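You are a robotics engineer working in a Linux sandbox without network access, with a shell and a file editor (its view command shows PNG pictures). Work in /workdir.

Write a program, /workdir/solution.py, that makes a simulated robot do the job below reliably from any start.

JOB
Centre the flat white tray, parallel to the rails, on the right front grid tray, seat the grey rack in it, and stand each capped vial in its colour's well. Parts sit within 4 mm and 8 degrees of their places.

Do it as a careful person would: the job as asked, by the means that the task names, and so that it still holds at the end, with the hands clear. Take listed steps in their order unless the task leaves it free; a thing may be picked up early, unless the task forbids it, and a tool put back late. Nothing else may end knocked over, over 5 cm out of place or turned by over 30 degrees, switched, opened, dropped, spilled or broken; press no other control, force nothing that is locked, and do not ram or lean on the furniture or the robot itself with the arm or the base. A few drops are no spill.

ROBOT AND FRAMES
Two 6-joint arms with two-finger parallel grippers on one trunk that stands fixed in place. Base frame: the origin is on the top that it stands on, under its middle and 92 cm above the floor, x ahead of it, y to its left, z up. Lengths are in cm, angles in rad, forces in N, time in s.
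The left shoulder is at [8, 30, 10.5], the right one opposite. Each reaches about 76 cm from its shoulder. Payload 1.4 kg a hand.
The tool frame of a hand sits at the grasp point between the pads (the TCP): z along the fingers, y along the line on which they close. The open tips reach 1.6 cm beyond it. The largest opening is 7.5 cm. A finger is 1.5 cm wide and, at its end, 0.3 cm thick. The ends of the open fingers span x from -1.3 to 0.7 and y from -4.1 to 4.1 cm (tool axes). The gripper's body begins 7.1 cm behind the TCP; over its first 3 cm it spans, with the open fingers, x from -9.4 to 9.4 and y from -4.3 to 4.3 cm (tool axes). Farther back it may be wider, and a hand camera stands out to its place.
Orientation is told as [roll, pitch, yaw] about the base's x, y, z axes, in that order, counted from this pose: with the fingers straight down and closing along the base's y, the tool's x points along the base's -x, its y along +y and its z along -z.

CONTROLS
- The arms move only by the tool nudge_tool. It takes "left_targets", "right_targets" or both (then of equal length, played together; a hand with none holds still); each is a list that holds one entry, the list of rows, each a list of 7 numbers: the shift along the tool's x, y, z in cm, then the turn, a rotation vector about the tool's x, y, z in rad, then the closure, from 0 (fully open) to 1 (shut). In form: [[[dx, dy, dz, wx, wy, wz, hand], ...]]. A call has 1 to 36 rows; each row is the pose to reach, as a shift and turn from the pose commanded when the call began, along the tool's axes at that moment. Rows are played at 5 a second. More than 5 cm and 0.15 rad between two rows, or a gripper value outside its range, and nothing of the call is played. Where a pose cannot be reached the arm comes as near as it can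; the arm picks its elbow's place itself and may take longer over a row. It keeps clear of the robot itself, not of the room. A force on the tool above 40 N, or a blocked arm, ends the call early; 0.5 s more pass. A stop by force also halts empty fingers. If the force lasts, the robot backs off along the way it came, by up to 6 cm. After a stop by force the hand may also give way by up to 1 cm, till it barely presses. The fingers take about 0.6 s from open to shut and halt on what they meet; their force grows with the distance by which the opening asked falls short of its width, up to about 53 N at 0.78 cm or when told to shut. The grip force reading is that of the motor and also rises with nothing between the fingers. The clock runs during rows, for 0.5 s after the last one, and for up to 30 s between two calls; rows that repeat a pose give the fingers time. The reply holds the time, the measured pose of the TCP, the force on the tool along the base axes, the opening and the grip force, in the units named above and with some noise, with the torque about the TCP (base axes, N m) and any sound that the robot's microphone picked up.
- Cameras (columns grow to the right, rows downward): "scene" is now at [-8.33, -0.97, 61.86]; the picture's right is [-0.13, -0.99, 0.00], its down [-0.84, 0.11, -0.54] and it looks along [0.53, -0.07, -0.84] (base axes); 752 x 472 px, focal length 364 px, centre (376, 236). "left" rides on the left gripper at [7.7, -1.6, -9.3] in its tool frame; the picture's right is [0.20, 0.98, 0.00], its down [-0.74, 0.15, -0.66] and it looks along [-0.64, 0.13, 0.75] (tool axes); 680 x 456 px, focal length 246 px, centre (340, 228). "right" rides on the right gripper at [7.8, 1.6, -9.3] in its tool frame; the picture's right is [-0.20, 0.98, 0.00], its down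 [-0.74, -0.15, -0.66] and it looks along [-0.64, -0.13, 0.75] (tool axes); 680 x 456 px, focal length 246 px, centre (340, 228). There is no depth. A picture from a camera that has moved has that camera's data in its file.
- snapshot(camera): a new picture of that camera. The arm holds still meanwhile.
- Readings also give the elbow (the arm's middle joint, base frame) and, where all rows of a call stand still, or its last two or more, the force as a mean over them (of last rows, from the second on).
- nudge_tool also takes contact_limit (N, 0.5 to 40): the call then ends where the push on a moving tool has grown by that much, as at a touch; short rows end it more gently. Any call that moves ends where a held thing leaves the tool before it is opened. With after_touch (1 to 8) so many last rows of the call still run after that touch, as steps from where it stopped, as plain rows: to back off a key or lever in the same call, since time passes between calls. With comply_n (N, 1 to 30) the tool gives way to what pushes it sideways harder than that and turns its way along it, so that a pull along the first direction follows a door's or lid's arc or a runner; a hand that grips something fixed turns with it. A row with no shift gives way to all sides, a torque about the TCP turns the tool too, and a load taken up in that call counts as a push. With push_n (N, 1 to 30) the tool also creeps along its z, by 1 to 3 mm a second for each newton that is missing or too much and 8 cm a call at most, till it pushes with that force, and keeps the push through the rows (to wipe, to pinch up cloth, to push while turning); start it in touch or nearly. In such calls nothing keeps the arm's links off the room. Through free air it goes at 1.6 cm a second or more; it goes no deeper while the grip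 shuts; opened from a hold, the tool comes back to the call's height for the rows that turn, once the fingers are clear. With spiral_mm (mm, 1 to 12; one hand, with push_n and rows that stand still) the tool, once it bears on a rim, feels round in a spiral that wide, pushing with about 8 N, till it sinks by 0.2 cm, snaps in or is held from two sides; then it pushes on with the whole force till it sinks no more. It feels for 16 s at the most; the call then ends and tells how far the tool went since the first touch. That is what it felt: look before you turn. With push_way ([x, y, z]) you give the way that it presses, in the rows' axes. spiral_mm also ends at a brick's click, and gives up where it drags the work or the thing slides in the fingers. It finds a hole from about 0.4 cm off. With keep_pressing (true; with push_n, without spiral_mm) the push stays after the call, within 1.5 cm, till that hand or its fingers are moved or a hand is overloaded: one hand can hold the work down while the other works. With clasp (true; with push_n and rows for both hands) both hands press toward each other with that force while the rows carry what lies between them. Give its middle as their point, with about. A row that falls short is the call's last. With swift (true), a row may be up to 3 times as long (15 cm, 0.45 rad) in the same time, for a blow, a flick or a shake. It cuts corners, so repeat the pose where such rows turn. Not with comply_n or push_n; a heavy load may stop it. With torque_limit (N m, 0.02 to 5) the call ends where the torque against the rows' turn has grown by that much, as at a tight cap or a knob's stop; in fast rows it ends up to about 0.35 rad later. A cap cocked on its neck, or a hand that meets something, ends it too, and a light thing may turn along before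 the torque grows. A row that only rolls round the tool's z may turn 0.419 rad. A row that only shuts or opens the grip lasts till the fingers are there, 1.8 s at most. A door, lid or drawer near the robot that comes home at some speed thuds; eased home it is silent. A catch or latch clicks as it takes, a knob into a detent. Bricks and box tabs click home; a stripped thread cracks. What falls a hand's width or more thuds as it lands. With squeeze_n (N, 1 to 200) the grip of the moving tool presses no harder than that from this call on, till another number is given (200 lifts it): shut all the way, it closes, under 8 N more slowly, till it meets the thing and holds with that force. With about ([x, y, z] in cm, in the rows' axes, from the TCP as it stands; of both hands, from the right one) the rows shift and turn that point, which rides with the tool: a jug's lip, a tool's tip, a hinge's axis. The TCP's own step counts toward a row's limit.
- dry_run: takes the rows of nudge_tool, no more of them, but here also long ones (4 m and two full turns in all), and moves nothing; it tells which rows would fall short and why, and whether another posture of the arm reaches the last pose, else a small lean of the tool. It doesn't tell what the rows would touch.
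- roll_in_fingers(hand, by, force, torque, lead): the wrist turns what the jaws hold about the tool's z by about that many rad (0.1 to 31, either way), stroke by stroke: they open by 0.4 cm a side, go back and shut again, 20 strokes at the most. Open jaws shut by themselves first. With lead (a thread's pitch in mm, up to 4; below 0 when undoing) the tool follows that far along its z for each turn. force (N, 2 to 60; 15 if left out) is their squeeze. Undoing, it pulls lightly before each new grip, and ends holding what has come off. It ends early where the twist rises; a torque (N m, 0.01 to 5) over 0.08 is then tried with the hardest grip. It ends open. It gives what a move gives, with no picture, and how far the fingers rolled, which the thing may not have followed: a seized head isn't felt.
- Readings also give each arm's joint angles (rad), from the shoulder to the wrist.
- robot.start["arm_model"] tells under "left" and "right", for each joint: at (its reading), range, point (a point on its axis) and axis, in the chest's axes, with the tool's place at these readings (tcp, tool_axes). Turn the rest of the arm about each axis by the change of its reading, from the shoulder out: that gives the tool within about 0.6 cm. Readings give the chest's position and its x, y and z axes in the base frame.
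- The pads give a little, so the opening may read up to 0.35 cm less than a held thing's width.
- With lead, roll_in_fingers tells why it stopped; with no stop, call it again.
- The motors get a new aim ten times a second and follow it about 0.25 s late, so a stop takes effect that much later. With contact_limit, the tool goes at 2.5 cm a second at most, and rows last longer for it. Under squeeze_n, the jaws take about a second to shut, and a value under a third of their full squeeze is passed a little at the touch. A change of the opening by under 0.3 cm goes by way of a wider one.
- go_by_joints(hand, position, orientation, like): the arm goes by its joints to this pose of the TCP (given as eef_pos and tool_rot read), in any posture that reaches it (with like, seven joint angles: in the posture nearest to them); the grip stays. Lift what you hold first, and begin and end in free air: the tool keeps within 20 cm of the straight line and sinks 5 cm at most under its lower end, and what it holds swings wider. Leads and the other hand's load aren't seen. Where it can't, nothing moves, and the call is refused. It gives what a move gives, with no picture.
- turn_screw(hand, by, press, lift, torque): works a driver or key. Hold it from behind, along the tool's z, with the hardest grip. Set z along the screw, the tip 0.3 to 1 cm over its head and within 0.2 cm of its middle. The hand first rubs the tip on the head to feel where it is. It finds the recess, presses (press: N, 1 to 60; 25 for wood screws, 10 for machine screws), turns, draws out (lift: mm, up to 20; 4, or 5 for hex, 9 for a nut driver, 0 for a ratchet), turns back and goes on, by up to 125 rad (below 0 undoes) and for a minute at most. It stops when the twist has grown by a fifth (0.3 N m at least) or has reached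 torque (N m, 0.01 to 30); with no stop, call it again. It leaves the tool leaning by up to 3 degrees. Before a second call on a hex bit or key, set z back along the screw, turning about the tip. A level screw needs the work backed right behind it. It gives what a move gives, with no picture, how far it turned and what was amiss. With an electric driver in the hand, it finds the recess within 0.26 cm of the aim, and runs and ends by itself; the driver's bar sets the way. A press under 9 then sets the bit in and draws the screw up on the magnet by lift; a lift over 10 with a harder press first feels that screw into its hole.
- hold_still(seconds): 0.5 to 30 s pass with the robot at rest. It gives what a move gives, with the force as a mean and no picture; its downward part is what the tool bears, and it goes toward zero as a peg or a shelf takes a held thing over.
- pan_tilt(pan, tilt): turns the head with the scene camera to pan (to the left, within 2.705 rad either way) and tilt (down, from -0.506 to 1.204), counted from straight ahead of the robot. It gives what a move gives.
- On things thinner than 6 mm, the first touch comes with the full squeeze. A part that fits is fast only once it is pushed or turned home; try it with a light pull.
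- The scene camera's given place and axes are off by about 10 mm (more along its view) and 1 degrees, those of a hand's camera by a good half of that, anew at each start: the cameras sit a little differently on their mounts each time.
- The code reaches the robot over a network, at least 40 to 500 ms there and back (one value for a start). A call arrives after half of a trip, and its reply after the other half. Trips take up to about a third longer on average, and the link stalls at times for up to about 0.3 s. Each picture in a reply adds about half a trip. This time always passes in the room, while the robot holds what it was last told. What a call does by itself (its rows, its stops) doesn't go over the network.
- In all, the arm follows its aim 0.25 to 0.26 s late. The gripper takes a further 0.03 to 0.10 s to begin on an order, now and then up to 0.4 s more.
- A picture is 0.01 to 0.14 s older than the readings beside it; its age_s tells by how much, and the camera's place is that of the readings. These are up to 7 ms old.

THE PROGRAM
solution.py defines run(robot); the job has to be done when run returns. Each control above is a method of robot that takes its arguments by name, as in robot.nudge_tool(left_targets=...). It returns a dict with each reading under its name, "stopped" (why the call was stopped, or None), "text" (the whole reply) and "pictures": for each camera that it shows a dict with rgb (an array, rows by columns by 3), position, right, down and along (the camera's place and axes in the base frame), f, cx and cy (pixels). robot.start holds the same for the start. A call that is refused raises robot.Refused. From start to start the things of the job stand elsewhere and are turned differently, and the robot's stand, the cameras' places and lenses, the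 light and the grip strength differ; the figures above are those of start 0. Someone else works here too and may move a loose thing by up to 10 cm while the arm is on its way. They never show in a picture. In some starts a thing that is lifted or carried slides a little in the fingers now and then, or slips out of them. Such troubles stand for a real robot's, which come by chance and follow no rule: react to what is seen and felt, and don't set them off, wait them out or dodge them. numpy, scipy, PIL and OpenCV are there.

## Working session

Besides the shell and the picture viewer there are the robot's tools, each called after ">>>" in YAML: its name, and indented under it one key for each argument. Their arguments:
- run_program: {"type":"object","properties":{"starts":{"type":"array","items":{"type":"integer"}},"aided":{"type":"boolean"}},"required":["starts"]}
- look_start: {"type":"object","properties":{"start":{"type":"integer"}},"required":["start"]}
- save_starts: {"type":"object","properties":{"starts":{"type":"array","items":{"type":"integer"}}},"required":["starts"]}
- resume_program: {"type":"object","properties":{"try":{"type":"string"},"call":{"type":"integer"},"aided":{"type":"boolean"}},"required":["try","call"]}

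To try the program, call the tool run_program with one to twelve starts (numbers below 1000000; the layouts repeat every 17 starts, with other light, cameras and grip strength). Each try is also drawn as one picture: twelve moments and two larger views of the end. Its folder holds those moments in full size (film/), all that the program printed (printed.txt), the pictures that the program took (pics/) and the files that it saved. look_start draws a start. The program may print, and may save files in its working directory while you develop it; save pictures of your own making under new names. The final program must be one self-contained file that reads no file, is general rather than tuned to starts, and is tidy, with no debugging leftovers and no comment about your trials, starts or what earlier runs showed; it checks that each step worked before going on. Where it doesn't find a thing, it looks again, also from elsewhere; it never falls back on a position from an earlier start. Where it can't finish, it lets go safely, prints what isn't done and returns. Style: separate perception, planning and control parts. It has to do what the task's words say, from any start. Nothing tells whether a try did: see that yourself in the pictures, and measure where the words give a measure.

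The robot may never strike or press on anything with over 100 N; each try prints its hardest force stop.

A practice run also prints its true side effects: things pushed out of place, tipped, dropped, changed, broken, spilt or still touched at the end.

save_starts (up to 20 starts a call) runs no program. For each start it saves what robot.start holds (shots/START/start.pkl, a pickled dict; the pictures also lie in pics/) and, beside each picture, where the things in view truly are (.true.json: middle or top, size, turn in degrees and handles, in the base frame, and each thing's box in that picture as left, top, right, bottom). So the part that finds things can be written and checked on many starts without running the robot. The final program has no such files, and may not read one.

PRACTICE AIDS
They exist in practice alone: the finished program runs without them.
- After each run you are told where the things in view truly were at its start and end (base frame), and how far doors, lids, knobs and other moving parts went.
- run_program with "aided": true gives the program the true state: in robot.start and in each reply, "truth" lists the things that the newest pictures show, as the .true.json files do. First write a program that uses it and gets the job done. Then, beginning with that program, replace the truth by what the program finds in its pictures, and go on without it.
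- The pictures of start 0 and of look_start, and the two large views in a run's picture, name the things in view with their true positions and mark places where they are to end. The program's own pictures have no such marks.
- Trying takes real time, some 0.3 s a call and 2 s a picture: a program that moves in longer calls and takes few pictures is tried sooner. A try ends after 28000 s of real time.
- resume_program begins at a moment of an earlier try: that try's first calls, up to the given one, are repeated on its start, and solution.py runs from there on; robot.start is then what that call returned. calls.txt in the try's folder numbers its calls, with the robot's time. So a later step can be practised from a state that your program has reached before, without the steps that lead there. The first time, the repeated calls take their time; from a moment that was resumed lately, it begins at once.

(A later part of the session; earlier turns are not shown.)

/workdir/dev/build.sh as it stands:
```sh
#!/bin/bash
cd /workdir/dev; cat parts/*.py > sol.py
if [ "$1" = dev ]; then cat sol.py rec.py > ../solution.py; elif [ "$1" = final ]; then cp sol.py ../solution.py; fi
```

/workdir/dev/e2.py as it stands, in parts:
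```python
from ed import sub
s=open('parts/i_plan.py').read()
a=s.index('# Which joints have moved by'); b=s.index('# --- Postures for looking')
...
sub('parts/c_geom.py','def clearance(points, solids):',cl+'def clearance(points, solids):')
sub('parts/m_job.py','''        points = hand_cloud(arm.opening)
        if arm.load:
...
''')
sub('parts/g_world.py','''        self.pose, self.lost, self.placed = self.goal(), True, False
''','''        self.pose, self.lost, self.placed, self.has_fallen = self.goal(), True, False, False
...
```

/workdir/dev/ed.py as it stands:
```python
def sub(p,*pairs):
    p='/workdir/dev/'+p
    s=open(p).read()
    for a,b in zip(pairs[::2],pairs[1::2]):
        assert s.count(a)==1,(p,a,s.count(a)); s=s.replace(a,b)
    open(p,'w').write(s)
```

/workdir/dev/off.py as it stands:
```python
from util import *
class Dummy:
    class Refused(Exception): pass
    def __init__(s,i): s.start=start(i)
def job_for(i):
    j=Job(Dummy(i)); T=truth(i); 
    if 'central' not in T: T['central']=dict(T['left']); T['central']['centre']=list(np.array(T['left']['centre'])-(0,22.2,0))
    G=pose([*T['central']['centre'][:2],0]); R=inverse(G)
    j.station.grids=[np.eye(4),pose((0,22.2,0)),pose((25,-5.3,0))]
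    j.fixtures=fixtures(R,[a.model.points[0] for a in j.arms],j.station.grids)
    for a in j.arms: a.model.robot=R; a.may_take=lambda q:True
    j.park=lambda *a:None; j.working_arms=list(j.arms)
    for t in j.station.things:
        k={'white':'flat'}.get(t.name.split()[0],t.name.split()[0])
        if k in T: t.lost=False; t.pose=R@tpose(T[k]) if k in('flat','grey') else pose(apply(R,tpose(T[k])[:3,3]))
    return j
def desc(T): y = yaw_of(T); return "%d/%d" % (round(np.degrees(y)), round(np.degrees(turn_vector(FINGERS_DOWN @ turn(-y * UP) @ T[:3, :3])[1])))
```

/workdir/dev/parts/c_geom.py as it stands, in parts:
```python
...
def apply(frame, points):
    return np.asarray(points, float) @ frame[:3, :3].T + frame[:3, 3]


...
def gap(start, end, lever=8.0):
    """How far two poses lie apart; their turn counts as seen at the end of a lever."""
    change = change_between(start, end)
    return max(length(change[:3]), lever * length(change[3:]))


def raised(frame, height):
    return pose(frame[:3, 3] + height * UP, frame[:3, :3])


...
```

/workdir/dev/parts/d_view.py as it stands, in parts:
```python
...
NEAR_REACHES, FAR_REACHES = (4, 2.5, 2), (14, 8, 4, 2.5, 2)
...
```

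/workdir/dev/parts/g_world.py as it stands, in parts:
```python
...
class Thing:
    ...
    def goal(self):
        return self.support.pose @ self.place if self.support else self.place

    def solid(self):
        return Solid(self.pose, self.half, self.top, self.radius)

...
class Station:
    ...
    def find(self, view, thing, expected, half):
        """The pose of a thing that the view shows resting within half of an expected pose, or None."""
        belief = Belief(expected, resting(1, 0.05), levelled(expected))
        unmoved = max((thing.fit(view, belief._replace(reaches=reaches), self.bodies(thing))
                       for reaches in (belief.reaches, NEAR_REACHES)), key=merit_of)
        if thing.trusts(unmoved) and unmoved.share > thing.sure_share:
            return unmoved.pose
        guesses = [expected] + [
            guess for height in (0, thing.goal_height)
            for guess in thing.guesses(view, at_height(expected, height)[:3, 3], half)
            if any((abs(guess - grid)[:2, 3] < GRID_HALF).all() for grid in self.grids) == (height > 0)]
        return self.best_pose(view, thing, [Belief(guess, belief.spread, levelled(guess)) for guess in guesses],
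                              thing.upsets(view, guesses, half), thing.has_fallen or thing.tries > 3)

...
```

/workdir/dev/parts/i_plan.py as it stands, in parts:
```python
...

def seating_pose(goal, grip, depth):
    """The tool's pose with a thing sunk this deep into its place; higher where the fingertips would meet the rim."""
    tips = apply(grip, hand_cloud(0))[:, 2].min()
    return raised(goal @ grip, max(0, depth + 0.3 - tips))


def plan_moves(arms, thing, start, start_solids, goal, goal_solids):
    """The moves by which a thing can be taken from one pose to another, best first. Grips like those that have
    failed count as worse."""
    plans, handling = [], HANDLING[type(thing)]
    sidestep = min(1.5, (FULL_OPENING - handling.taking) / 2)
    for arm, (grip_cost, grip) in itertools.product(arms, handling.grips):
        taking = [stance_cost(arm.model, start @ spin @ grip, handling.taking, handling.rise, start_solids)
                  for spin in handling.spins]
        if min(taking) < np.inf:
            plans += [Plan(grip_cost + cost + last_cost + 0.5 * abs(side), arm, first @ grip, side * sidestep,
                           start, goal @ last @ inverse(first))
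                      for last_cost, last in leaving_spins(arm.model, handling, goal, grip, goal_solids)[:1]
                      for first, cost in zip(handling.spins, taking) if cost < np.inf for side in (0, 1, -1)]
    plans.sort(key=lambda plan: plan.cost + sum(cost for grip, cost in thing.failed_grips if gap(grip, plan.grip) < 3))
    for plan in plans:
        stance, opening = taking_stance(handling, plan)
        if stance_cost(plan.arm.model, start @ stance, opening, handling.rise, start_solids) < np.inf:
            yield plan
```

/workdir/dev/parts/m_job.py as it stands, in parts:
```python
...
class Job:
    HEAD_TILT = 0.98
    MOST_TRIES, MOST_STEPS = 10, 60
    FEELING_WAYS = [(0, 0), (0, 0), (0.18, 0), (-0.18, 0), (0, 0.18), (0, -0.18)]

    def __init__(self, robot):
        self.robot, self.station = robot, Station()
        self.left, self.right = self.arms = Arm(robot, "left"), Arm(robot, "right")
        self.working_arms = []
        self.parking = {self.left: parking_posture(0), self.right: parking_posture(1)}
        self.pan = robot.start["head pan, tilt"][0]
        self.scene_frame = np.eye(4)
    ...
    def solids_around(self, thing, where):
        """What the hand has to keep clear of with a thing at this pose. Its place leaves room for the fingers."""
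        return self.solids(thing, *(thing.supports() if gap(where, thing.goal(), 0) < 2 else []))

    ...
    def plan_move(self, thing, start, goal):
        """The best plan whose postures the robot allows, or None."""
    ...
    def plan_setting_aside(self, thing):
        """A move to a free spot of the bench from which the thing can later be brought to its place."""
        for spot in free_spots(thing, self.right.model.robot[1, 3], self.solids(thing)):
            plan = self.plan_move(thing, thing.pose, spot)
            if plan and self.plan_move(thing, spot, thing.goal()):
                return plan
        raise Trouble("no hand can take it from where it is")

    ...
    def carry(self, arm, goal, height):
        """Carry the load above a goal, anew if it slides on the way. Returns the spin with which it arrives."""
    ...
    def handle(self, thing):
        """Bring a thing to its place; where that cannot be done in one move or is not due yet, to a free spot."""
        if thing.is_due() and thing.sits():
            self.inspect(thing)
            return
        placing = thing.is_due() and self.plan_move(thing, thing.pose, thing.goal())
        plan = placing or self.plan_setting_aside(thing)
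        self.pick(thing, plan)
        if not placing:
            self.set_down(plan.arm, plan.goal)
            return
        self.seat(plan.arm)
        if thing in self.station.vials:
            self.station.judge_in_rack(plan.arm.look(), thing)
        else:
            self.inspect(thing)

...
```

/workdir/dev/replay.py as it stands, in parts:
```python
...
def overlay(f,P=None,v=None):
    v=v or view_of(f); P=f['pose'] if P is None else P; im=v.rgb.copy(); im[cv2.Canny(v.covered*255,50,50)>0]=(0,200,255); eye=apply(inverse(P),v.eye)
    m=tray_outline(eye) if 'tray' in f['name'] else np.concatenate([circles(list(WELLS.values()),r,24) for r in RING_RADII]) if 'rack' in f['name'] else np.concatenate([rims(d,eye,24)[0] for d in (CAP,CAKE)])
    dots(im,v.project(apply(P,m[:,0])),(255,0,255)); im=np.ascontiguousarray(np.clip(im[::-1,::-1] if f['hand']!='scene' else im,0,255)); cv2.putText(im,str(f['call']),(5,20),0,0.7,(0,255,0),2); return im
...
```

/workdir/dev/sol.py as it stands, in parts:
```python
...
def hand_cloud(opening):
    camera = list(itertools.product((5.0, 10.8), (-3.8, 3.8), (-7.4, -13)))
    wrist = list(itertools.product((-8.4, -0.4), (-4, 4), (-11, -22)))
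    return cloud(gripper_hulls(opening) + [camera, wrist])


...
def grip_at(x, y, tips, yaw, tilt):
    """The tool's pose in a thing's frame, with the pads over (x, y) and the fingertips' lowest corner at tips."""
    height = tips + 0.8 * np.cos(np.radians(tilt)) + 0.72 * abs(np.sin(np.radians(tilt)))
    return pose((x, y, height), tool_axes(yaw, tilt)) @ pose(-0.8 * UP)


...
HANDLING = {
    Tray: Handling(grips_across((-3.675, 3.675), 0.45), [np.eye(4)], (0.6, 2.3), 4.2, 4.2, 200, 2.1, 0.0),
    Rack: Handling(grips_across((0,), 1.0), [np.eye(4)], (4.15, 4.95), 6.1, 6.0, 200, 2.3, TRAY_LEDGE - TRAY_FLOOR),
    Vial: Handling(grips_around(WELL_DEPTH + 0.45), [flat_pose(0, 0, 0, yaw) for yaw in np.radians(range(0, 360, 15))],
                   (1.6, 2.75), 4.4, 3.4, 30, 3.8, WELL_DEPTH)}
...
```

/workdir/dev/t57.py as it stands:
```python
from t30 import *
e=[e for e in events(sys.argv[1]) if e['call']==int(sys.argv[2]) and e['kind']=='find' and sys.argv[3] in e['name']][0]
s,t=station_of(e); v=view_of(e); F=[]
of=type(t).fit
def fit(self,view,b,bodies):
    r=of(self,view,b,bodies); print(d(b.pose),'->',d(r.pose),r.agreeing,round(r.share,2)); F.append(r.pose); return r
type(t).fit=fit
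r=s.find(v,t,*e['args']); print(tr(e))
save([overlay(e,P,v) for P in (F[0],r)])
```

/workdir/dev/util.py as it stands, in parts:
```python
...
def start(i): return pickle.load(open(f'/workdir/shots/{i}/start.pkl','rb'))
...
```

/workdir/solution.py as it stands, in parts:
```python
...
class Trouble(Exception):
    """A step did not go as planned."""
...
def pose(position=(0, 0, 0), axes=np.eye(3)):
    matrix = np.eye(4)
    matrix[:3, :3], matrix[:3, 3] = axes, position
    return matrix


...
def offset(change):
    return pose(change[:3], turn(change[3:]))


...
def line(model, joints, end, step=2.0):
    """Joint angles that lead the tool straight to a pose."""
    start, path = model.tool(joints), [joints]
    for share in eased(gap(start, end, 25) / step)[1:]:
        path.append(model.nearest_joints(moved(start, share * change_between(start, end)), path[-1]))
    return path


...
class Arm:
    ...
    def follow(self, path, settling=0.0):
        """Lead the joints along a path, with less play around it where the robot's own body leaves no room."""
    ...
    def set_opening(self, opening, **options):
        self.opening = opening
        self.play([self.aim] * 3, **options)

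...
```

```bash
cd /workdir/dev && awk '$1>=272 && $1<=322' ../runs/025_start108/trace.txt | cut -c1-150; sed -i "s/P=f\['pose'\] if P is None else P;/P=f.get('pose',f['args'][0]) if P is None else P;/" replay.py; python t57.py 025_start114 374 yellow >/dev/null; grep -h "pick.*vial" ../runs/02[45]*/trace.txt | awk '{split($6,a,"/"); print a[2]}' | sort -n | uniq -c
```

```text
276 track True grey [ 0.08 -0.07 3.32 -0.19 -0.16 -0.1 ] (105, 1.0) None
276 locate True orange [ 0.11 6.73 4.13 -0.07 -0.18 -30.12] (45, 0.85) None
276 judge orange vial True
278 pick right yellow vial -45/52 [ 0.45 -0.45] 0.0 10.0 ====
281 locate True yellow [-32.69 7.68 0.09 0.1 -0.03 -0. ] (40, 1.0) None
283 reach 0.12 [-0.07 0.02 0.01]
284 track True yellow [-32.63 7.63 0.09 0.18 0.33 -0. ] (51, 0.73) None
288 lower True [-0.02 0.03 0.09] z 3.94 [-0.5, 0.3, 1.9]
289 track True yellow [-32.51 7.57 0.17 -0.14 -0.01 -0. ] (55, 0.73) None
290 grasp 2.38
291 follow_held yellow [-32.47 7.49 0.15 -0.97 -0.83 0. ] (50, 0.74) None
295 reach 0.3 [-0.02 0.02 -0.12]
296 follow_held yellow [-32.6 7.61 2.94 -0.07 0.26 0.07] (59, 0.88) None
301 follow_held yellow [ 0.14 2.15 8.44 -1.92 -1.25 -59.86] (60, 0.88) None
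301 carry -105/52
302 follow_held yellow [ 0.13 2.11 8.45 -2.28 -1.35 -59.86] (59, 0.87) None
302 track True grey [ 0.06 -0.04 3.35 -0.15 -0.14 0.01] (82, 1.0) None
304 reach 0.15 [ 0.07 -0.07 -0.04]
305 follow_held yellow [ 0.14 2.11 7.96 -0.44 -0.45 -60.32] (59, 0.87) None
305 track True grey [ 0.06 -0.03 3.38 -0.17 -0.09 -0.11] (79, 1.0) None
307 reach 0.08 [-0. -0.02 0.08]
309 lower True [ 0.05 -0.02 0.13] z 10.48 [0.7, 0.0, 0.2]
315 lower False [-0.02 0.03 0.46] z 9.58 [-2.1, 0.2, 5.0]
320 track True grey [ 0.09 -0.14 3.37 -0.03 -0.11 -0.04] (115, 1.0) None
320 locate True yellow [ 0.12 2.18 4.21 -0.04 -0.11 -0.04] (39, 0.76) None
320 judge yellow vial True
322 pick right green vial 180/-10 [ 0.14 -0. ] 0.0 0.2 ====
      1 -48
      8 -40
      2 -38
      2 -31
     44 -30
      1 -29
      1 -28
      1 -23
      1 -22
     42 -20
      4 -19
     37 -10
      1 -7
      1 -1
     24 0
      1 9
      1 52
```

```bash
cd /workdir/dev && python - <<'E'
from util import *
for (c,g),t in zip(HANDLING[Vial].grips,(0, -10, -20, -30, -40, 35, -48, 52, -90, 90, -115)): print(t,round(c,2),apply(g,hand_cloud(0))[:,2].min().round(2))
for K in(Tray,Rack): print(sorted({apply(g,hand_cloud(0))[:,2].min().round(2) for c,g in HANDLING[K].grips}))
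for t in(10,20,25,30): print(t,apply(grip_at(0,0,2.05,0,t),hand_cloud(0))[:,2].min().round(2))
E
cat t33.py t58.py
```

```text
0 0.01 2.05
-10 0.01 2.05
-20 0.13 2.05
-30 0.37 2.05
-40 1.73 2.05
35 4.46 2.06
-48 2.91 0.83
52 7.15 0.57
-90 10.34 -7.78
90 14.41 -6.38
-115 15.76 -13.01
[np.float64(0.45), np.float64(0.46)]
[np.float64(1.0), np.float64(1.01)]
10 2.05
20 2.06
25 2.06
30 2.06
from off import *
for i in map(int,sys.argv[1:]):
    j=job_for(i); out=[]; t0=time.time()
    for t in j.station.things:
        if t.lost: out.append('?'); continue
        p=j.plan_move(t,t.pose,t.goal()); tag=''
        if not p:
            try: p=j.plan_setting_aside(t); tag='ASIDE'
            except Trouble: out.append('NONE'); continue
        out.append('%s%s %s %.1f'%(tag,p.arm.hand[0],desc(p.start@p.grip),p.cost)+(' x%+d y%+d'%tuple(p.grip[:2,3].round()) if t not in j.station.vials else '')); t.pose=t.goal(); t.placed=True
    print(i,' | '.join(out),round(time.time()-t0))
from off import *
for i in map(int,sys.argv[1:]):
    j=job_for(i); out=[]
    for t in j.station.things:
        if t.lost: continue
        p=j.plan_move(t,t.pose,t.goal())
        if not p: out.append(t.name[:3]+' none'); continue
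        m=p.arm.model; H=HANDLING[type(t)]
        a=m.nearest_joints(raised(p.start@p.grip,3)); b=m.nearest_joints(raised(p.goal@p.grip,H.depth+2.5))
        pts=np.r_[hand_cloud(0),apply(inverse(p.grip),cloud([t.corners()],12))]
        t0=time.time(); path=np.array(route(m,a,b,carriage,6.5,pts,j.solids(t))); t1=time.time()-t0
        P=[m.tool(q)@inverse(p.grip) for q in path]
        out.append('%s n%d dq%.2f ln%.0f z%.1f %.1fs'%(t.name[:3],len(path),abs(np.diff(path,axis=0)).max(),np.degrees(max(lean_of(x) for x in P)),max(x[2,3] for x in P),t1))
        t.pose=t.goal()
    print(i,' | '.join(out),flush=True)
```

View /workdir/pics/a.png

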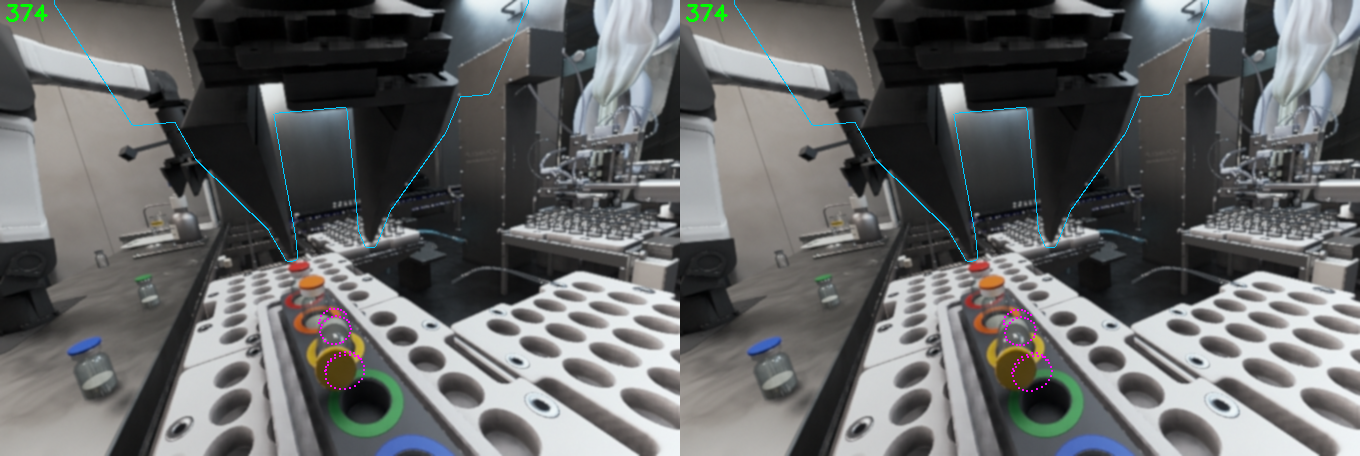

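```bash
cd /workdir/dev && python - <<'E'
from ed import sub
sub('parts/g_world.py', '''for reaches in (belief.reaches, NEAR_REACHES)), key=merit_of)''', '''for reaches in (NEAR_REACHES, belief.reaches, FAR_REACHES)), key=merit_of)''',
'''    def solid(self):''', '''    def belongs_near(self, where):
        return gap(where, self.goal(), 0) < 2

    def solid(self):''')
sub('parts/m_job.py', '''if gap(where, thing.goal(), 0) < 2 else []))''', '''if thing.belongs_near(where) else []))''',
'''        """Bring a thing to its place; where that cannot be done in one move or is not due yet, to a free spot."""
''', '''        """Bring a thing to its place; where that cannot be done in one move or is not due yet, to a free spot.
        An awkward move waits until the other things have had their turn, which may make room for it."""
''', '''        plan = placing or self.plan_setting_aside(thing)
''', '''        if thing.tries == 1 and not (placing and placing.cost < self.AWKWARD):
            return
        plan = placing or self.plan_setting_aside(thing)
''', '''    MOST_TRIES, MOST_STEPS = 10, 60
''', '''    MOST_TRIES, MOST_STEPS, AWKWARD = 11, 70, 1.7
''')
sub('parts/i_plan.py', '''def seating_pose(goal, grip, depth):
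    """The tool's pose with a thing sunk this deep into its place; higher where the fingertips would meet the rim."""
    tips = apply(grip, hand_cloud(0))[:, 2].min()
    return raised(goal @ grip, max(0, depth + 0.3 - tips))
''', '''def hand_height(grip):
    """How high the hand's lowest point lies over the foot of a thing in this grip."""
    return apply(grip, hand_cloud(0))[:, 2].min()


def seating_pose(goal, grip, depth):
    """The tool's pose with a thing sunk this deep into its place; higher where the fingertips would meet the rim."""
    return raised(goal @ grip, max(0, depth + 0.3 - hand_height(grip)))
''', '''    for arm, (grip_cost, grip) in itertools.product(arms, handling.grips):
''', '''    sunk = thing.belongs_near(start) or thing.belongs_near(goal)
    grips = [(cost, grip) for cost, grip in handling.grips if not sunk or hand_height(grip) > handling.depth]
    for arm, (grip_cost, grip) in itertools.product(arms, grips):
''')
E
bash build.sh; cat off.py; python t57.py 025_start114 374 yellow | head -4; cat > t67.py <<'E'
from off import *
for i in map(int,sys.argv[1:]):
    j=job_for(i); out=[]; t0=time.time(); S=j.station
    for t in S.things[:2]: t.pose=t.goal(); t.placed=True; t.lost=False
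    for rnd in(0,1):
      for t in S.vials:
        if t.placed: continue
        if t.lost: out.append('?'); t.placed=True; continue
        p=j.plan_move(t,t.pose,t.goal()); tag=''
        if rnd==0 and not(p and p.cost<j.AWKWARD): out.append('(%s waits %s)'%(t.name[0],p and round(p.cost,1))); continue
        if not p:
            try: p=j.plan_setting_aside(t); tag='ASIDE'
            except Trouble: out.append('NONE'); continue
        out.append('%s:%s%s %s %.1f'%(t.name[0],tag,p.arm.hand[0],desc(p.start@p.grip),p.cost)); t.pose=t.goal(); t.placed=True
    print(i,' | '.join(out),round(time.time()-t0),flush=True)
E
export OMP_NUM_THREADS=1; python t67.py 0 1 2 3 4 5 6 7 8 > o1.txt 2>&1 & python t67.py 9 10 11 12 13 14 15 16 > o2.txt 2>&1; wait; cat o1.txt o2.txt
```

```text
from util import *
class Dummy:
    class Refused(Exception): pass
    def __init__(s,i): s.start=start(i)
def job_for(i):
    j=Job(Dummy(i)); T=truth(i); 
    if 'central' not in T: T['central']=dict(T['left']); T['central']['centre']=list(np.array(T['left']['centre'])-(0,22.2,0))
    G=pose([*T['central']['centre'][:2],0]); R=inverse(G)
    j.station.grids=[np.eye(4),pose((0,22.2,0)),pose((25,-5.3,0))]
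    j.fixtures=fixtures(R,[a.model.points[0] for a in j.arms],j.station.grids)
    for a in j.arms: a.model.robot=R; a.may_take=lambda q:True
    j.park=lambda *a:None; j.working_arms=list(j.arms)
    for t in j.station.things:
        k={'white':'flat'}.get(t.name.split()[0],t.name.split()[0])
        if k in T: t.lost=False; t.pose=R@tpose(T[k]) if k in('flat','grey') else pose(apply(R,tpose(T[k])[:3,3]))
    return j
def desc(T): y = yaw_of(T); return "%d/%d" % (round(np.degrees(y)), round(np.degrees(turn_vector(FINGERS_DOWN @ turn(-y * UP) @ T[:3, :3])[1])))
[  1.17   3.99   6.85  78.38  63.13 -78.15] -> [  1.2    4.16   6.85  80.27  61.64 -80.07] 9 0.11
[  1.17   3.99   6.85  78.38  63.13 -78.15] -> [  0.93   4.24   6.9   79.15  62.59 -78.87] 14 0.17
[  1.17   3.99   6.85  78.38  63.13 -78.15] -> [  0.73   4.38   6.91  81.33  60.73 -81.19] 42 0.48
[  1.17   3.99   6.85  78.38  63.13 -78.15] -> [  0.93   4.24   6.9   79.15  62.59 -78.87] 14 0.17
0 r:l -135/-20 0.4 | o:r 0/-30 0.4 | y:r 105/-30 0.5 | (g waits 4.5) | b:r 0/-20 0.1 | p:r 0/-20 0.1 | g:r 75/-40 3.0 16
1 r:r 0/-10 0.0 | o:r 0/-10 0.0 | y:r 15/-10 0.0 | g:r 0/-10 0.0 | b:r 75/0 0.0 | p:r 0/-10 0.0 16
2 r:l 0/-20 0.3 | o:r 60/-30 0.4 | y:r 60/-30 0.4 | g:r 0/-20 0.1 | b:r 0/-20 0.1 | p:r 0/-20 0.1 14
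3 r:l 15/-20 0.1 | o:l 30/-30 0.5 | y:r 60/-30 0.4 | (g waits 1.8) | b:r 0/-20 0.1 | p:r 60/-20 0.1 | g:r 75/-40 2.5 15
4 r:l -105/-20 0.2 | o:l -135/-30 0.5 | y:r 60/-30 0.4 | g:r 30/-30 0.4 | b:r 30/-20 0.1 | p:r 45/-30 0.4 13
5 r:l -165/-30 0.4 | o:r 0/-20 0.4 | y:r 0/-20 0.1 | g:r 0/-20 0.1 | b:r 0/-20 0.1 | p:r 0/-20 0.1 15
6 r:r 0/-10 0.0 | o:r -30/0 0.6 | (y waits 6.3) | g:r 165/-10 0.0 | b:r 0/-10 0.1 | p:r 0/-10 0.2 | y:ASIDEl -120/-40 1.7 17
7 r:l -120/-20 0.3 | o:r 0/-30 0.4 | y:r 60/-30 0.4 | g:r 120/-30 0.4 | b:r 0/-20 0.1 | p:r 15/-20 0.1 13
8 r:l 0/-30 0.4 | o:r 0/-20 0.4 | y:r 30/-20 0.1 | g:r 0/-20 0.1 | b:r 0/-20 0.1 | p:r 30/-30 0.4 14
9 r:l -120/-20 0.2 | o:l -120/-30 0.5 | y:r 0/-30 0.4 | g:r 15/-30 0.4 | b:r 0/-20 0.1 | (p waits 2.3) | p:r 75/-40 2.3 16
10 r:l -150/-10 0.2 | o:l 0/-20 0.2 | y:l -120/-20 0.2 | ? | b:l 0/-30 0.4 | (p waits 2.4) | p:l -90/-30 2.4 13
11 r:r 0/-10 0.0 | o:r 150/-10 0.1 | y:r 30/0 0.1 | g:r 60/0 0.0 | b:r 15/-10 0.0 | p:r 0/-10 0.0 14
12 r:l 15/-30 0.4 | o:r 0/-20 0.4 | y:r 0/-20 0.1 | (g waits 1.7) | b:r 0/-10 0.0 | p:r 30/-20 0.1 | g:r 75/-30 2.5 17
13 r:r 90/-10 0.0 | o:r 45/-10 0.0 | y:r 0/-10 0.0 | g:r 0/-10 0.0 | b:r 120/0 0.1 | p:r 45/-10 0.0 14
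14 r:r 45/-20 0.1 | o:r 0/-20 0.1 | y:r 45/-20 0.1 | g:r 45/-30 0.4 | b:r 15/-20 0.1 | p:r 150/0 0.1 14
15 r:r 60/-10 0.0 | o:r -45/0 0.4 | y:r 105/0 0.3 | g:r -15/-10 0.2 | b:r 0/-10 0.1 | p:r 0/-10 0.2 14
16 r:l -90/-10 0.1 | o:l 30/-20 0.2 | y:l 60/-20 0.5 | ? | b:r 60/-30 0.4 | p:r 90/-30 0.4 10
```

```bash
cd /workdir/dev && sed -i 's/AWKWARD = 11, 70, 1.7/AWKWARD = 11, 70, 3.0/' parts/m_job.py && cat > drop.py <<'E'

_seat = Job.seat; _dropped = set()
def _drop(arm, tilt, shift):
    tool = pose(shift) @ arm.tool @ offset((0, 0, 0, 0, tilt, 0))
    with contextlib.suppress(Trouble): arm.follow(line(arm.model, arm.joints, tool))
    arm.set_opening(5); arm.follow(line(arm.model, arm.joints, raised(arm.tool, 3))); arm.set_opening(0)
    raise Trouble("TEST DROP")
def seat(self, arm):
    t = arm.load; kind = int(abs(self.robot.start["left_eef_pos"][0]) * 100) % 2
    if t.name == "orange vial" and t not in _dropped:
        _dropped.add(t); _drop(arm, -0.55, (0, 0, 0))
    if t.name == "blue vial" and t not in _dropped and kind:
        _dropped.add(t); self.carry(arm, t.goal(), 4.1); _drop(arm, -0.35, (0.5, 0, 0))
    _seat(self, arm)
Job.seat = seat
E
bash build.sh dev; cat drop.py >> ../solution.py
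```

```text
(no output)
```

>>> run_program:
  starts: [53,54,55,56,57,64,65]
  aided: true

```text
start 53: the program ran to its end; ended at 996 s after 603 calls; force stops 0; side effects: none; picture: runs/026_start53/film.png
truly, at the start (base frame, cm): flat white tray middle [46.3, -37.0, 0.9], turned -90.0 degrees; grey sample rack middle [21.0, -21.2, 1.2], turned -73.0 degrees; green-capped vial middle [9.7, 9.7, 2.6], turned -121.0 degrees; red-capped vial middle [25.6, 6.6, 2.6], turned 57.0 degrees; purple-capped vial middle [19.0, 12.8, 2.6], turned -117.0 degrees; yellow-capped vial middle [13.7, 0.9, 2.6], turned -125.0 degrees; blue-capped vial middle [26.1, -2.0, 2.6], turned -105.0 degrees; orange-capped vial middle [19.7, -0.6, 2.6], turned -61.0 degrees; lane stop peg middle [37.0, 40.5, 0.8], slid to 0.0 (shut 0.0, open 2.5); left grid tray middle [46.6, 14.6, 1.4], turned -90.0 degrees; central grid tray middle [46.6, -7.6, 1.4], turned -90.0 degrees; glass vial middle [64.3, 33.1, 1.9], turned -151.0 degrees; glass vial middle [64.3, 36.3, 1.9], turned 172.0 degrees; glass vial middle [64.3, 39.6, 1.9], turned 135.0 degrees; glass vial middle [67.9, 33.1, 1.9], turned 71.0 degrees; glass vial middle [67.9, 36.3, 1.9], turned 34.0 degrees
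truly, at the end (base frame, cm): flat white tray middle [46.6, -7.5, 3.7], turned -90.0 degrees; grey sample rack middle [46.4, -7.5, 4.5], turned -90.0 degrees; green-capped vial middle [46.4, -9.8, 6.7], turned -151.0 degrees; red-capped vial middle [46.3, 3.7, 6.7], turned 27.0 degrees; purple-capped vial middle [46.4, -18.7, 6.7], turned -71.0 degrees; yellow-capped vial middle [46.3, -5.3, 6.7], turned 174.0 degrees; blue-capped vial middle [46.5, -14.3, 6.7], turned -44.0 degrees; orange-capped vial middle [46.4, -0.8, 6.7], turned -79.0 degrees; outfeed switch middle [17.8, -66.0, 7.1], turned to 0.0 degrees (shut 0.0, open 60.0); infeed switch middle [17.8, -57.5, 7.1], turned to 0.0 degrees (shut 0.0, open 60.0); turntable switch middle [17.8, -74.4, 7.1], turned to 0.0 degrees (shut 0.0, open 60.0); fill button middle [25.2, -66.0, 6.8], slid to -0.0 (shut 0.0, open 0.4); main switch middle [25.2, -57.5, 7.1], turned to 60.0 degrees (shut 0.0, open 60.0); glass vial middle [6.0, -67.0, 2.4], turned -102.0 degrees; rubber stopper middle [5.2, -56.7, 0.9], turned -90.0 degrees; rubber stopper middle [3.0, -58.3, 0.9], turned -90.0 degrees
truly, parts that move: lane stop peg slides from 0 (shut) to 25 (open) mm: 0 at the start, 0 to 0 on the way, 0 at the end; main switch turns from 0 (shut) to 60 (open) degrees: 60 at the start, 60 to 60 on the way, 60 at the end; outfeed switch turns from 0 (shut) to 60 (open) degrees: 0 at the start, 0 to 0 on the way, 0 at the end; infeed switch turns from 0 (shut) to 60 (open) degrees: 0 at the start, 0 to 0 on the way, 0 at the end; turntable switch turns from 0 (shut) to 60 (open) degrees: 0 at the start, 0 to 0 on the way, 0 at the end; fill button slides from 0 (shut) to 4 (open) mm: -0 at the start, -0 to -0 on the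 way, -0 at the end
302 Setback: TEST DROP

start 54: the program ran to its end; ended at 988 s after 604 calls; force stops 0; side effects: none; picture: runs/026_start54/film.png
truly, at the start (base frame, cm): flat white tray middle [46.3, -32.0, 0.9], turned -90.0 degrees; grey sample rack middle [19.0, -17.3, 1.2], turned -76.0 degrees; green-capped vial middle [22.5, 27.1, 2.6], turned -150.0 degrees; red-capped vial middle [27.3, 20.5, 2.6], turned -89.0 degrees; purple-capped vial middle [14.4, 5.9, 2.6], turned -65.0 degrees; yellow-capped vial middle [13.1, 0.9, 2.6], turned -61.0 degrees; blue-capped vial middle [26.0, 11.6, 2.6], turned -86.0 degrees; orange-capped vial middle [23.3, 0.8, 2.6], turned -91.0 degrees; left grid tray middle [46.6, 19.6, 1.4], turned -90.0 degrees; lane stop peg middle [37.0, 45.5, 0.8], slid to 0.0 (shut 0.0, open 2.5); main switch middle [25.2, -52.5, 7.1], turned to 60.0 degrees (shut 0.0, open 60.0); glass vial middle [64.3, 38.1, 1.9], turned -151.0 degrees; glass vial middle [64.3, 41.3, 1.9], turned 172.0 degrees; central grid tray middle [46.6, -2.6, 1.4], turned -90.0 degrees; glass vial middle [67.9, 38.1, 1.9], turned 71.0 degrees; glass vial middle [67.9, 41.3, 1.9], turned 34.0 degrees
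truly, at the end (base frame, cm): flat white tray middle [46.7, -2.5, 3.7], turned -90.0 degrees; grey sample rack middle [46.6, -2.8, 4.5], turned -90.0 degrees; green-capped vial middle [46.6, -5.0, 6.7], turned -150.0 degrees; red-capped vial middle [46.7, 8.5, 6.7], turned 166.0 degrees; purple-capped vial middle [46.6, -14.1, 6.7], turned -35.0 degrees; yellow-capped vial middle [46.7, -0.5, 6.7], turned -15.0 degrees; blue-capped vial middle [46.6, -9.5, 6.7], turned -10.0 degrees; orange-capped vial middle [46.6, 4.1, 6.7], turned -176.0 degrees; outfeed switch middle [17.8, -61.0, 7.1], turned to 0.0 degrees (shut 0.0, open 60.0); infeed switch middle [17.8, -52.5, 7.1], turned to 0.0 degrees (shut 0.0, open 60.0); turntable switch middle [17.8, -69.4, 7.1], turned to 0.0 degrees (shut 0.0, open 60.0); fill button middle [25.2, -61.0, 6.8], slid to -0.0 (shut 0.0, open 0.4); main switch middle [25.2, -52.5, 7.1], turned to 60.0 degrees (shut 0.0, open 60.0); glass vial middle [6.0, -62.0, 2.4], turned -102.0 degrees; reset button middle [25.2, -69.4, 6.8], slid to -0.0 (shut 0.0, open 0.4); glass vial middle [4.0, -68.0, 2.4], turned -65.0 degrees
truly, parts that move: lane stop peg slides from 0 (shut) to 25 (open) mm: 0 at the start, 0 to 0 on the way, 0 at the end; main switch turns from 0 (shut) to 60 (open) degrees: 60 at the start, 60 to 60 on the way, 60 at the end; infeed switch turns from 0 (shut) to 60 (open) degrees: 0 at the start, 0 to 0 on the way, 0 at the end; fill button slides from 0 (shut) to 4 (open) mm: -0 at the start, -0 to -0 on the way, -0 at the end; outfeed switch turns from 0 (shut) to 60 (open) degrees: 0 at the start, 0 to 0 on the way, 0 at the end; turntable switch turns from 0 (shut) to 60 (open) degrees: 0 at the start, 0 to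 0 on the way, 0 at the end; reset button slides from 0 (shut) to 4 (open) mm: -0 at the start, -0 to -0 on the way, -0 at the end; light switch turns from 0 (shut) to 60 (open) degrees: 60 at the start, 60 to 60 on the way, 60 at the end
307 Setback: TEST DROP

start 55: the program ran to its end; ended at 1335 s after 647 calls; force stops 0; side effects: none; picture: runs/026_start55/film.png
truly, at the start (base frame, cm): flat white tray middle [46.3, -32.0, 0.9], turned -90.0 degrees; grey sample rack middle [21.9, -24.0, 1.2], turned -87.0 degrees; green-capped vial middle [13.6, 17.7, 2.6], turned 117.0 degrees; red-capped vial middle [21.3, 27.3, 2.6], turned -74.0 degrees; purple-capped vial middle [25.2, 19.2, 2.6], turned -129.0 degrees; yellow-capped vial middle [16.3, 3.2, 2.6], turned 160.0 degrees; blue-capped vial middle [15.1, -5.0, 2.6], turned -89.0 degrees; orange-capped vial middle [25.6, 2.2, 2.6], turned -136.0 degrees; left grid tray middle [46.6, 19.6, 1.4], turned -90.0 degrees; lane stop peg middle [37.0, 45.5, 0.8], slid to 0.0 (shut 0.0, open 2.5); main switch middle [25.2, -52.5, 7.1], turned to 60.0 degrees (shut 0.0, open 60.0); glass vial middle [64.3, 38.1, 1.9], turned -151.0 degrees; glass vial middle [64.3, 41.3, 1.9], turned 172.0 degrees; central grid tray middle [46.6, -2.6, 1.4], turned -90.0 degrees; glass vial middle [67.9, 38.1, 1.9], turned 71.0 degrees; glass vial middle [67.9, 41.3, 1.9], turned 34.0 degrees
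truly, at the end (base frame, cm): flat white tray middle [46.7, -2.4, 3.7], turned -89.0 degrees; grey sample rack middle [46.6, -2.4, 4.5], turned -89.0 degrees; green-capped vial middle [46.7, -4.7, 6.7], turned 147.0 degrees; red-capped vial middle [46.5, 8.9, 6.7], turned -30.0 degrees; purple-capped vial middle [46.7, -13.7, 6.7], turned -114.0 degrees; yellow-capped vial middle [46.6, -0.2, 6.7], turned -95.0 degrees; blue-capped vial middle [46.7, -9.2, 6.7], turned -43.0 degrees; orange-capped vial middle [26.1, 2.7, 1.2], turned -44.0 degrees; outfeed switch middle [17.8, -61.0, 7.1], turned to 0.0 degrees (shut 0.0, open 60.0); turntable switch middle [17.8, -69.4, 7.1], turned to 0.0 degrees (shut 0.0, open 60.0); fill button middle [25.2, -61.0, 6.8], slid to -0.0 (shut 0.0, open 0.4); main switch middle [25.2, -52.5, 7.1], turned to 60.0 degrees (shut 0.0, open 60.0); reset button middle [25.2, -69.4, 6.8], slid to -0.0 (shut 0.0, open 0.4); glass vial middle [6.0, -62.0, 2.4], turned -102.0 degrees; glass vial middle [4.0, -68.0, 2.4], turned -65.0 degrees; light switch middle [17.8, -77.9, 7.1], turned to 60.0 degrees (shut 0.0, open 60.0)
truly, parts that move: lane stop peg slides from 0 (shut) to 25 (open) mm: 0 at the start, 0 to 0 on the way, 0 at the end; main switch turns from 0 (shut) to 60 (open) degrees: 60 at the start, 60 to 60 on the way, 60 at the end; infeed switch turns from 0 (shut) to 60 (open) degrees: 0 at the start, 0 to 0 on the way, 0 at the end; fill button slides from 0 (shut) to 4 (open) mm: -0 at the start, -0 to -0 on the way, -0 at the end; outfeed switch turns from 0 (shut) to 60 (open) degrees: 0 at the start, 0 to 0 on the way, 0 at the end; turntable switch turns from 0 (shut) to 60 (open) degrees: 0 at the start, 0 to 0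 on the way, 0 at the end; reset button slides from 0 (shut) to 4 (open) mm: -0 at the start, -0 to -0 on the way, -0 at the end; emergency stop button slides from 0 (shut) to 8 (open) mm: 0 at the start, 0 to 0 on the way, 0 at the end
300 Setback: TEST DROP
527 Setback: no hand can take it from where it is
543 Setback: no hand can take it from where it is
558 Setback: no hand can take it from where it is
566 Setback: no hand can take it from where it is
581 Setback: no hand can take it from where it is
595 Setback: no hand can take it from where it is
602 Setback: no hand can take it from where it is
616 Setback: no hand can take it from where it is
631 Setback: no hand can take it from where it is
639 Setback: no hand can take it from where it is
647 Not done: the orange vial is not in its place.

start 56: the program ran to its end; ended at 1898 s after 1137 calls; force stops 0; side effects: none; picture: runs/026_start56/film.png
truly, at the start (base frame, cm): flat white tray middle [46.3, -42.0, 0.9], turned -90.0 degrees; grey sample rack middle [15.5, -21.1, 1.2], turned -90.0 degrees; green-capped vial middle [13.6, 12.9, 2.6], turned -116.0 degrees; red-capped vial middle [13.2, 1.9, 2.6], turned -21.0 degrees; purple-capped vial middle [21.0, 10.5, 2.6], turned -96.0 degrees; yellow-capped vial middle [20.7, 2.3, 2.6], turned 1.0 degrees; blue-capped vial middle [21.8, -4.7, 2.6], turned -77.0 degrees; orange-capped vial middle [25.6, -13.8, 2.6], turned -89.0 degrees; lane stop peg middle [37.0, 35.5, 0.8], slid to 0.0 (shut 0.0, open 2.5); central grid tray middle [46.6, -12.6, 1.4], turned -90.0 degrees; left grid tray middle [46.6, 9.6, 1.4], turned -90.0 degrees; glass vial middle [64.3, 28.1, 1.9], turned -151.0 degrees; glass vial middle [64.3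, 31.3, 1.9], turned 172.0 degrees; glass vial middle [64.3, 34.6, 1.9], turned 135.0 degrees; glass vial middle [67.9, 28.1, 1.9], turned 71.0 degrees; glass vial middle [67.9, 31.3, 1.9], turned 34.0 degrees
truly, at the end (base frame, cm): flat white tray middle [46.8, -12.1, 3.7], turned -89.0 degrees; grey sample rack middle [47.0, -11.9, 4.5], turned -89.0 degrees; green-capped vial middle [26.0, -0.4, 2.6], turned 169.0 degrees; red-capped vial middle [18.2, 15.6, 2.6], turned -82.0 degrees; purple-capped vial middle [18.1, -0.4, 2.6], turned -48.0 degrees; yellow-capped vial middle [22.1, -8.4, 2.6], turned -59.0 degrees; blue-capped vial middle [47.7, -17.9, 6.9], turned 62.0 degrees; orange-capped vial middle [22.3, 7.5, 2.6], turned 40.0 degrees; infeed switch middle [17.8, -62.5, 7.1], turned to 0.0 degrees (shut 0.0, open 60.0); outfeed switch middle [17.8, -71.0, 7.1], turned to 0.0 degrees (shut 0.0, open 60.0); main switch middle [25.2, -62.5, 7.1], turned to 60.0 degrees (shut 0.0, open 60.0); rubber stopper middle [5.2, -61.7, 0.9], turned -90.0 degrees; rubber stopper middle [4.4, -59.1, 0.9], turned -90.0 degrees; rubber stopper middle [3.0, -63.3, 0.9], turned -90.0 degrees; steel dish middle [3.0, -61.0, 0.9], turned -90.0 degrees; glass vial middle [6.0, -72.0, 2.4], turned -102.0 degrees
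truly, parts that move: lane stop peg slides from 0 (shut) to 25 (open) mm: 0 at the start, 0 to 0 on the way, 0 at the end; infeed switch turns from 0 (shut) to 60 (open) degrees: 0 at the start, 0 to 0 on the way, 0 at the end; outfeed switch turns from 0 (shut) to 60 (open) degrees: 0 at the start, 0 to 0 on the way, 0 at the end; main switch turns from 0 (shut) to 60 (open) degrees: 60 at the start, 60 to 60 on the way, 60 at the end; turntable switch turns from 0 (shut) to 60 (open) degrees: 0 at the start, 0 to 0 on the way, 0 at the end; fill button slides from 0 (shut) to 4 (open) mm: -0 at the start, -0 to -0 on the way, -0 at the end
376 Setback: TEST DROP
508 Setback: TEST DROP
643 Setback: things had moved when the hand came
700 Setback: no hand can take it from where it is
713 Setback: no hand can take it from where it is
729 Setback: no hand can take it from where it is
742 Setback: no hand can take it from where it is
765 Setback: it was gone when the hand came
792 Setback: things had moved when the hand came
806 Setback: no hand can take it from where it is
818 Setback: no hand can take it from where it is
822 Setback: no hand can take it from where it is
1017 Setback: no hand can take it from where it is
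1025 Setback: no hand can take it from where it is
1027 Setback: no hand can take it from where it is
1032 Setback: no hand can take it from where it is
1051 Setback: the right hand fell short of its aim
1060 Setback: no hand can take it from where it is
1068 Setback: it was lost from sight
1082 Setback: no hand can take it from where it is
1095 Setback: it was lost from sight
1103 Setback: no hand can take it from where it is
1115 Setback: it was lost from sight
1125 Setback: no hand can take it from where it is
1137 Setback: no hand can take it from where it is
1137 Not done: the white tray is not in its place.
1137 Not done: the grey rack is not in its place.
1137 Not done: the red vial is not in its place.
1137 Not done: the orange vial is not in its place.
1137 Not done: the yellow vial is not in its place.
1137 Not done: the green vial is not in its place.
1137 Not done: the blue vial is not in its place.
1137 Not done: the purple vial is not in its place.

start 57: the program ran to its end; ended at 1267 s after 684 calls; force stops 0; side effects: none; picture: runs/026_start57/film.png
truly, at the start (base frame, cm): flat white tray middle [46.3, -62.0, 0.9], turned -90.0 degrees; grey sample rack middle [17.7, -47.5, 1.2], turned -73.0 degrees; green-capped vial middle [12.3, -12.2, 2.6], turned 36.0 degrees; red-capped vial middle [26.7, -9.3, 2.6], turned -112.0 degrees; purple-capped vial middle [24.2, -15.1, 2.6], turned -61.0 degrees; yellow-capped vial middle [14.0, -24.9, 2.6], turned -178.0 degrees; blue-capped vial middle [24.5, -20.9, 2.6], turned -94.0 degrees; orange-capped vial middle [18.9, -23.9, 2.6], turned -83.0 degrees; central grid tray middle [46.6, -32.6, 1.4], turned -90.0 degrees; lane stop peg middle [37.0, 15.5, 0.8], slid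 to 0.0 (shut 0.0, open 2.5); left grid tray middle [46.6, -10.4, 1.4], turned -90.0 degrees; glass vial middle [64.3, 14.6, 1.9], turned 135.0 degrees; glass vial middle [64.3, 11.3, 1.9], turned 172.0 degrees; glass vial middle [67.9, 14.6, 1.9], turned -3.0 degrees; glass vial middle [64.3, 8.1, 1.9], turned -151.0 degrees; glass vial middle [67.9, 11.3, 1.9], turned 34.0 degrees
truly, at the end (base frame, cm): flat white tray middle [46.6, -32.7, 3.7], turned -90.0 degrees; grey sample rack middle [46.5, -32.6, 4.5], turned -90.0 degrees; green-capped vial middle [46.5, -34.8, 6.7], turned -129.0 degrees; red-capped vial middle [46.4, -21.3, 6.7], turned -97.0 degrees; purple-capped vial middle [46.5, -43.8, 6.7], turned -137.0 degrees; yellow-capped vial middle [46.4, -30.4, 6.7], turned -121.0 degrees; blue-capped vial middle [46.6, -39.3, 6.7], turned -154.0 degrees; orange-capped vial middle [16.4, -22.8, 1.2], turned -120.0 degrees; lane stop peg middle [37.0, 15.5, 0.8], slid to 0.0 (shut 0.0, open 2.5); infeed switch middle [17.8, -82.5, 7.1], turned to 0.0 degrees (shut 0.0, open 60.0); rubber stopper middle [4.4, -79.1, 0.9], turned -90.0 degrees; main switch middle [25.2, -82.5, 7.1], turned to 60.0 degrees (shut 0.0, open 60.0); rubber stopper middle [1.6, -79.1, 0.9], turned -90.0 degrees; rubber stopper middle [5.2, -81.7, 0.9], turned -90.0 degrees; steel dish middle [3.0, -81.0, 0.9], turned -90.0 degrees; rubber stopper middle [0.8, -81.7, 0.9], turned -90.0 degrees
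truly, parts that move: lane stop peg slides from 0 (shut) to 25 (open) mm: 0 at the start, 0 to 0 on the way, 0 at the end; infeed switch turns from 0 (shut) to 60 (open) degrees: 0 at the start, 0 to 0 on the way, 0 at the end; main switch turns from 0 (shut) to 60 (open) degrees: 60 at the start, 60 to 60 on the way, 60 at the end; outfeed switch turns from 0 (shut) to 60 (open) degrees: 0 at the start, 0 to 0 on the way, 0 at the end
260 Setback: TEST DROP
413 Setback: no hand can take it from where it is
424 Setback: things had moved when the hand came
431 Setback: no hand can take it from where it is
442 Setback: things had moved when the hand came
449 Setback: no hand can take it from where it is
520 Setback: no hand can take it from where it is
590 Setback: things had moved when the hand came
610 Setback: things had moved when the hand came
629 Setback: no hand can take it from where it is
648 Setback: things had moved when the hand came
669 Setback: things had moved when the hand came
678 Setback: no hand can take it from where it is
684 Not done: the orange vial is not in its place.

start 64: the program ran to its end; ended at 1368 s after 713 calls; force stops 0; side effects: none; picture: runs/026_start64/film.png
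truly, at the start (base frame, cm): flat white tray middle [41.3, -47.0, 0.9], turned -90.0 degrees; grey sample rack middle [17.9, -37.2, 1.2], turned -104.0 degrees; green-capped vial middle [10.3, 11.4, 2.6], turned -139.0 degrees; red-capped vial middle [21.3, 12.5, 2.6], turned -78.0 degrees; purple-capped vial middle [14.9, 1.3, 2.6], turned -2.0 degrees; yellow-capped vial middle [21.7, -3.4, 2.6], turned -70.0 degrees; blue-capped vial middle [10.7, -17.2, 2.6], turned -117.0 degrees; orange-capped vial middle [14.4, -5.0, 2.6], turned -77.0 degrees; lane stop peg middle [32.0, 30.5, 0.8], slid to 0.0 (shut 0.0, open 2.5); central grid tray middle [41.6, -17.6, 1.4], turned -90.0 degrees; glass vial middle [59.3, 29.6, 1.9], turned 135.0 degrees; glass vial middle [59.3, 26.3, 1.9], turned 172.0 degrees; glass vial middle [59.3, 23.1, 1.9], turned -151.0 degrees; glass vial middle [62.9, 29.6, 1.9], turned -3.0 degrees; glass vial middle [62.9, 26.3, 1.9], turned 34.0 degrees; glass vial middle [62.9, 23.1, 1.9], turned 71.0 degrees
truly, at the end (base frame, cm): flat white tray middle [41.7, -17.6, 3.7], turned -90.0 degrees; grey sample rack middle [41.6, -17.7, 4.5], turned -90.0 degrees; green-capped vial middle [41.6, -19.8, 6.7], turned 147.0 degrees; red-capped vial middle [41.5, -6.4, 6.7], turned -73.0 degrees; purple-capped vial middle [41.7, -29.0, 6.7], turned -2.0 degrees; yellow-capped vial middle [41.6, -15.4, 6.7], turned -69.0 degrees; blue-capped vial middle [43.3, -24.8, 6.9], turned 45.0 degrees; orange-capped vial middle [41.6, -10.8, 6.7], turned 134.0 degrees; infeed switch middle [12.8, -67.5, 7.1], turned to 0.0 degrees (shut 0.0, open 60.0); main switch middle [20.2, -67.5, 7.1], turned to 60.0 degrees (shut 0.0, open 60.0); outfeed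 switch middle [12.8, -76.0, 7.1], turned to 0.0 degrees (shut 0.0, open 60.0); fill button middle [20.2, -76.0, 6.8], slid to -0.0 (shut 0.0, open 0.4); rubber stopper middle [-0.6, -64.1, 0.9], turned -90.0 degrees; rubber stopper middle [0.2, -66.7, 0.9], turned -90.0 degrees; steel dish middle [-2.0, -66.0, 0.9], turned -90.0 degrees; rubber stopper middle [-3.4, -64.1, 0.9], turned -90.0 degrees
truly, parts that move: lane stop peg slides from 0 (shut) to 25 (open) mm: 0 at the start, 0 to 0 on the way, 0 at the end; infeed switch turns from 0 (shut) to 60 (open) degrees: 0 at the start, 0 to 0 on the way, 0 at the end; main switch turns from 0 (shut) to 60 (open) degrees: 60 at the start, 60 to 60 on the way, 60 at the end; outfeed switch turns from 0 (shut) to 60 (open) degrees: 0 at the start, 0 to 0 on the way, 0 at the end; fill button slides from 0 (shut) to 4 (open) mm: -0 at the start, -0 to -0 on the way, -0 at the end; turntable switch turns from 0 (shut) to 60 (open) degrees: 0 at the start, 0 to 0 on the way, 0 at the end
286 Setback: TEST DROP
417 Setback: TEST DROP
510 Setback: no hand can take it from where it is
572 Setback: no hand can take it from where it is
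601 Setback: no hand can take it from where it is
619 Setback: no hand can take it from where it is
637 Setback: no hand can take it from where it is
652 Setback: no hand can take it from where it is
670 Setback: no hand can take it from where it is
688 Setback: no hand can take it from where it is
703 Setback: no hand can take it from where it is
707 Setback: no hand can take it from where it is
713 Not done: the blue vial is not in its place.

start 65: the program ran to its end; ended at 933 s after 572 calls; force stops 0; side effects: none; picture: runs/026_start65/film.png
truly, at the start (base frame, cm): flat white tray middle [46.3, -47.0, 0.9], turned -90.0 degrees; grey sample rack middle [21.5, -35.1, 1.2], turned -105.0 degrees; green-capped vial middle [22.9, 19.6, 2.6], turned 10.0 degrees; red-capped vial middle [10.1, -4.8, 2.6], turned -91.0 degrees; purple-capped vial middle [24.7, 6.5, 2.6], turned -57.0 degrees; yellow-capped vial middle [22.6, 1.6, 2.6], turned -59.0 degrees; blue-capped vial middle [18.0, -5.5, 2.6], turned -106.0 degrees; orange-capped vial middle [26.3, -18.0, 2.6], turned -84.0 degrees; lane stop peg middle [37.0, 30.5, 0.8], slid to 0.0 (shut 0.0, open 2.5); central grid tray middle [46.6, -17.6, 1.4], turned -90.0 degrees; glass vial middle [64.3, 29.6, 1.9], turned 135.0 degrees; glass vial middle [64.3, 26.3, 1.9], turned 172.0 degrees; glass vial middle [64.3, 23.1, 1.9], turned -151.0 degrees; left grid tray middle [46.6, 4.6, 1.4], turned -90.0 degrees; glass vial middle [67.9, 29.6, 1.9], turned -3.0 degrees; glass vial middle [67.9, 26.3, 1.9], turned 34.0 degrees
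truly, at the end (base frame, cm): flat white tray middle [46.8, -17.5, 3.7], turned -90.0 degrees; grey sample rack middle [46.6, -17.6, 4.5], turned -89.0 degrees; green-capped vial middle [46.6, -19.9, 6.7], turned 41.0 degrees; red-capped vial middle [46.5, -6.3, 6.7], turned -122.0 degrees; purple-capped vial middle [46.7, -28.9, 6.7], turned -132.0 degrees; yellow-capped vial middle [46.6, -15.3, 6.7], turned -88.0 degrees; blue-capped vial middle [46.7, -24.4, 6.7], turned -45.0 degrees; orange-capped vial middle [46.5, -10.9, 6.7], turned 96.0 degrees; infeed switch middle [17.8, -67.5, 7.1], turned to 0.0 degrees (shut 0.0, open 60.0); main switch middle [25.2, -67.5, 7.1], turned to 60.0 degrees (shut 0.0, open 60.0); rubber stopper middle [4.4, -64.1, 0.9], turned -90.0 degrees; outfeed switch middle [17.8, -76.0, 7.1], turned to 0.0 degrees (shut 0.0, open 60.0); rubber stopper middle [5.2, -66.7, 0.9], turned -90.0 degrees; lane stop peg middle [37.0, 30.5, 0.8], slid to 0.0 (shut 0.0, open 2.5); steel dish middle [3.0, -66.0, 0.9], turned -90.0 degrees; rubber stopper middle [1.6, -64.1, 0.9], turned -90.0 degrees
truly, parts that move: lane stop peg slides from 0 (shut) to 25 (open) mm: 0 at the start, 0 to 0 on the way, 0 at the end; infeed switch turns from 0 (shut) to 60 (open) degrees: 0 at the start, 0 to 0 on the way, 0 at the end; main switch turns from 0 (shut) to 60 (open) degrees: 60 at the start, 60 to 60 on the way, 60 at the end; outfeed switch turns from 0 (shut) to 60 (open) degrees: 0 at the start, 0 to 0 on the way, 0 at the end
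284 Setback: TEST DROP
```

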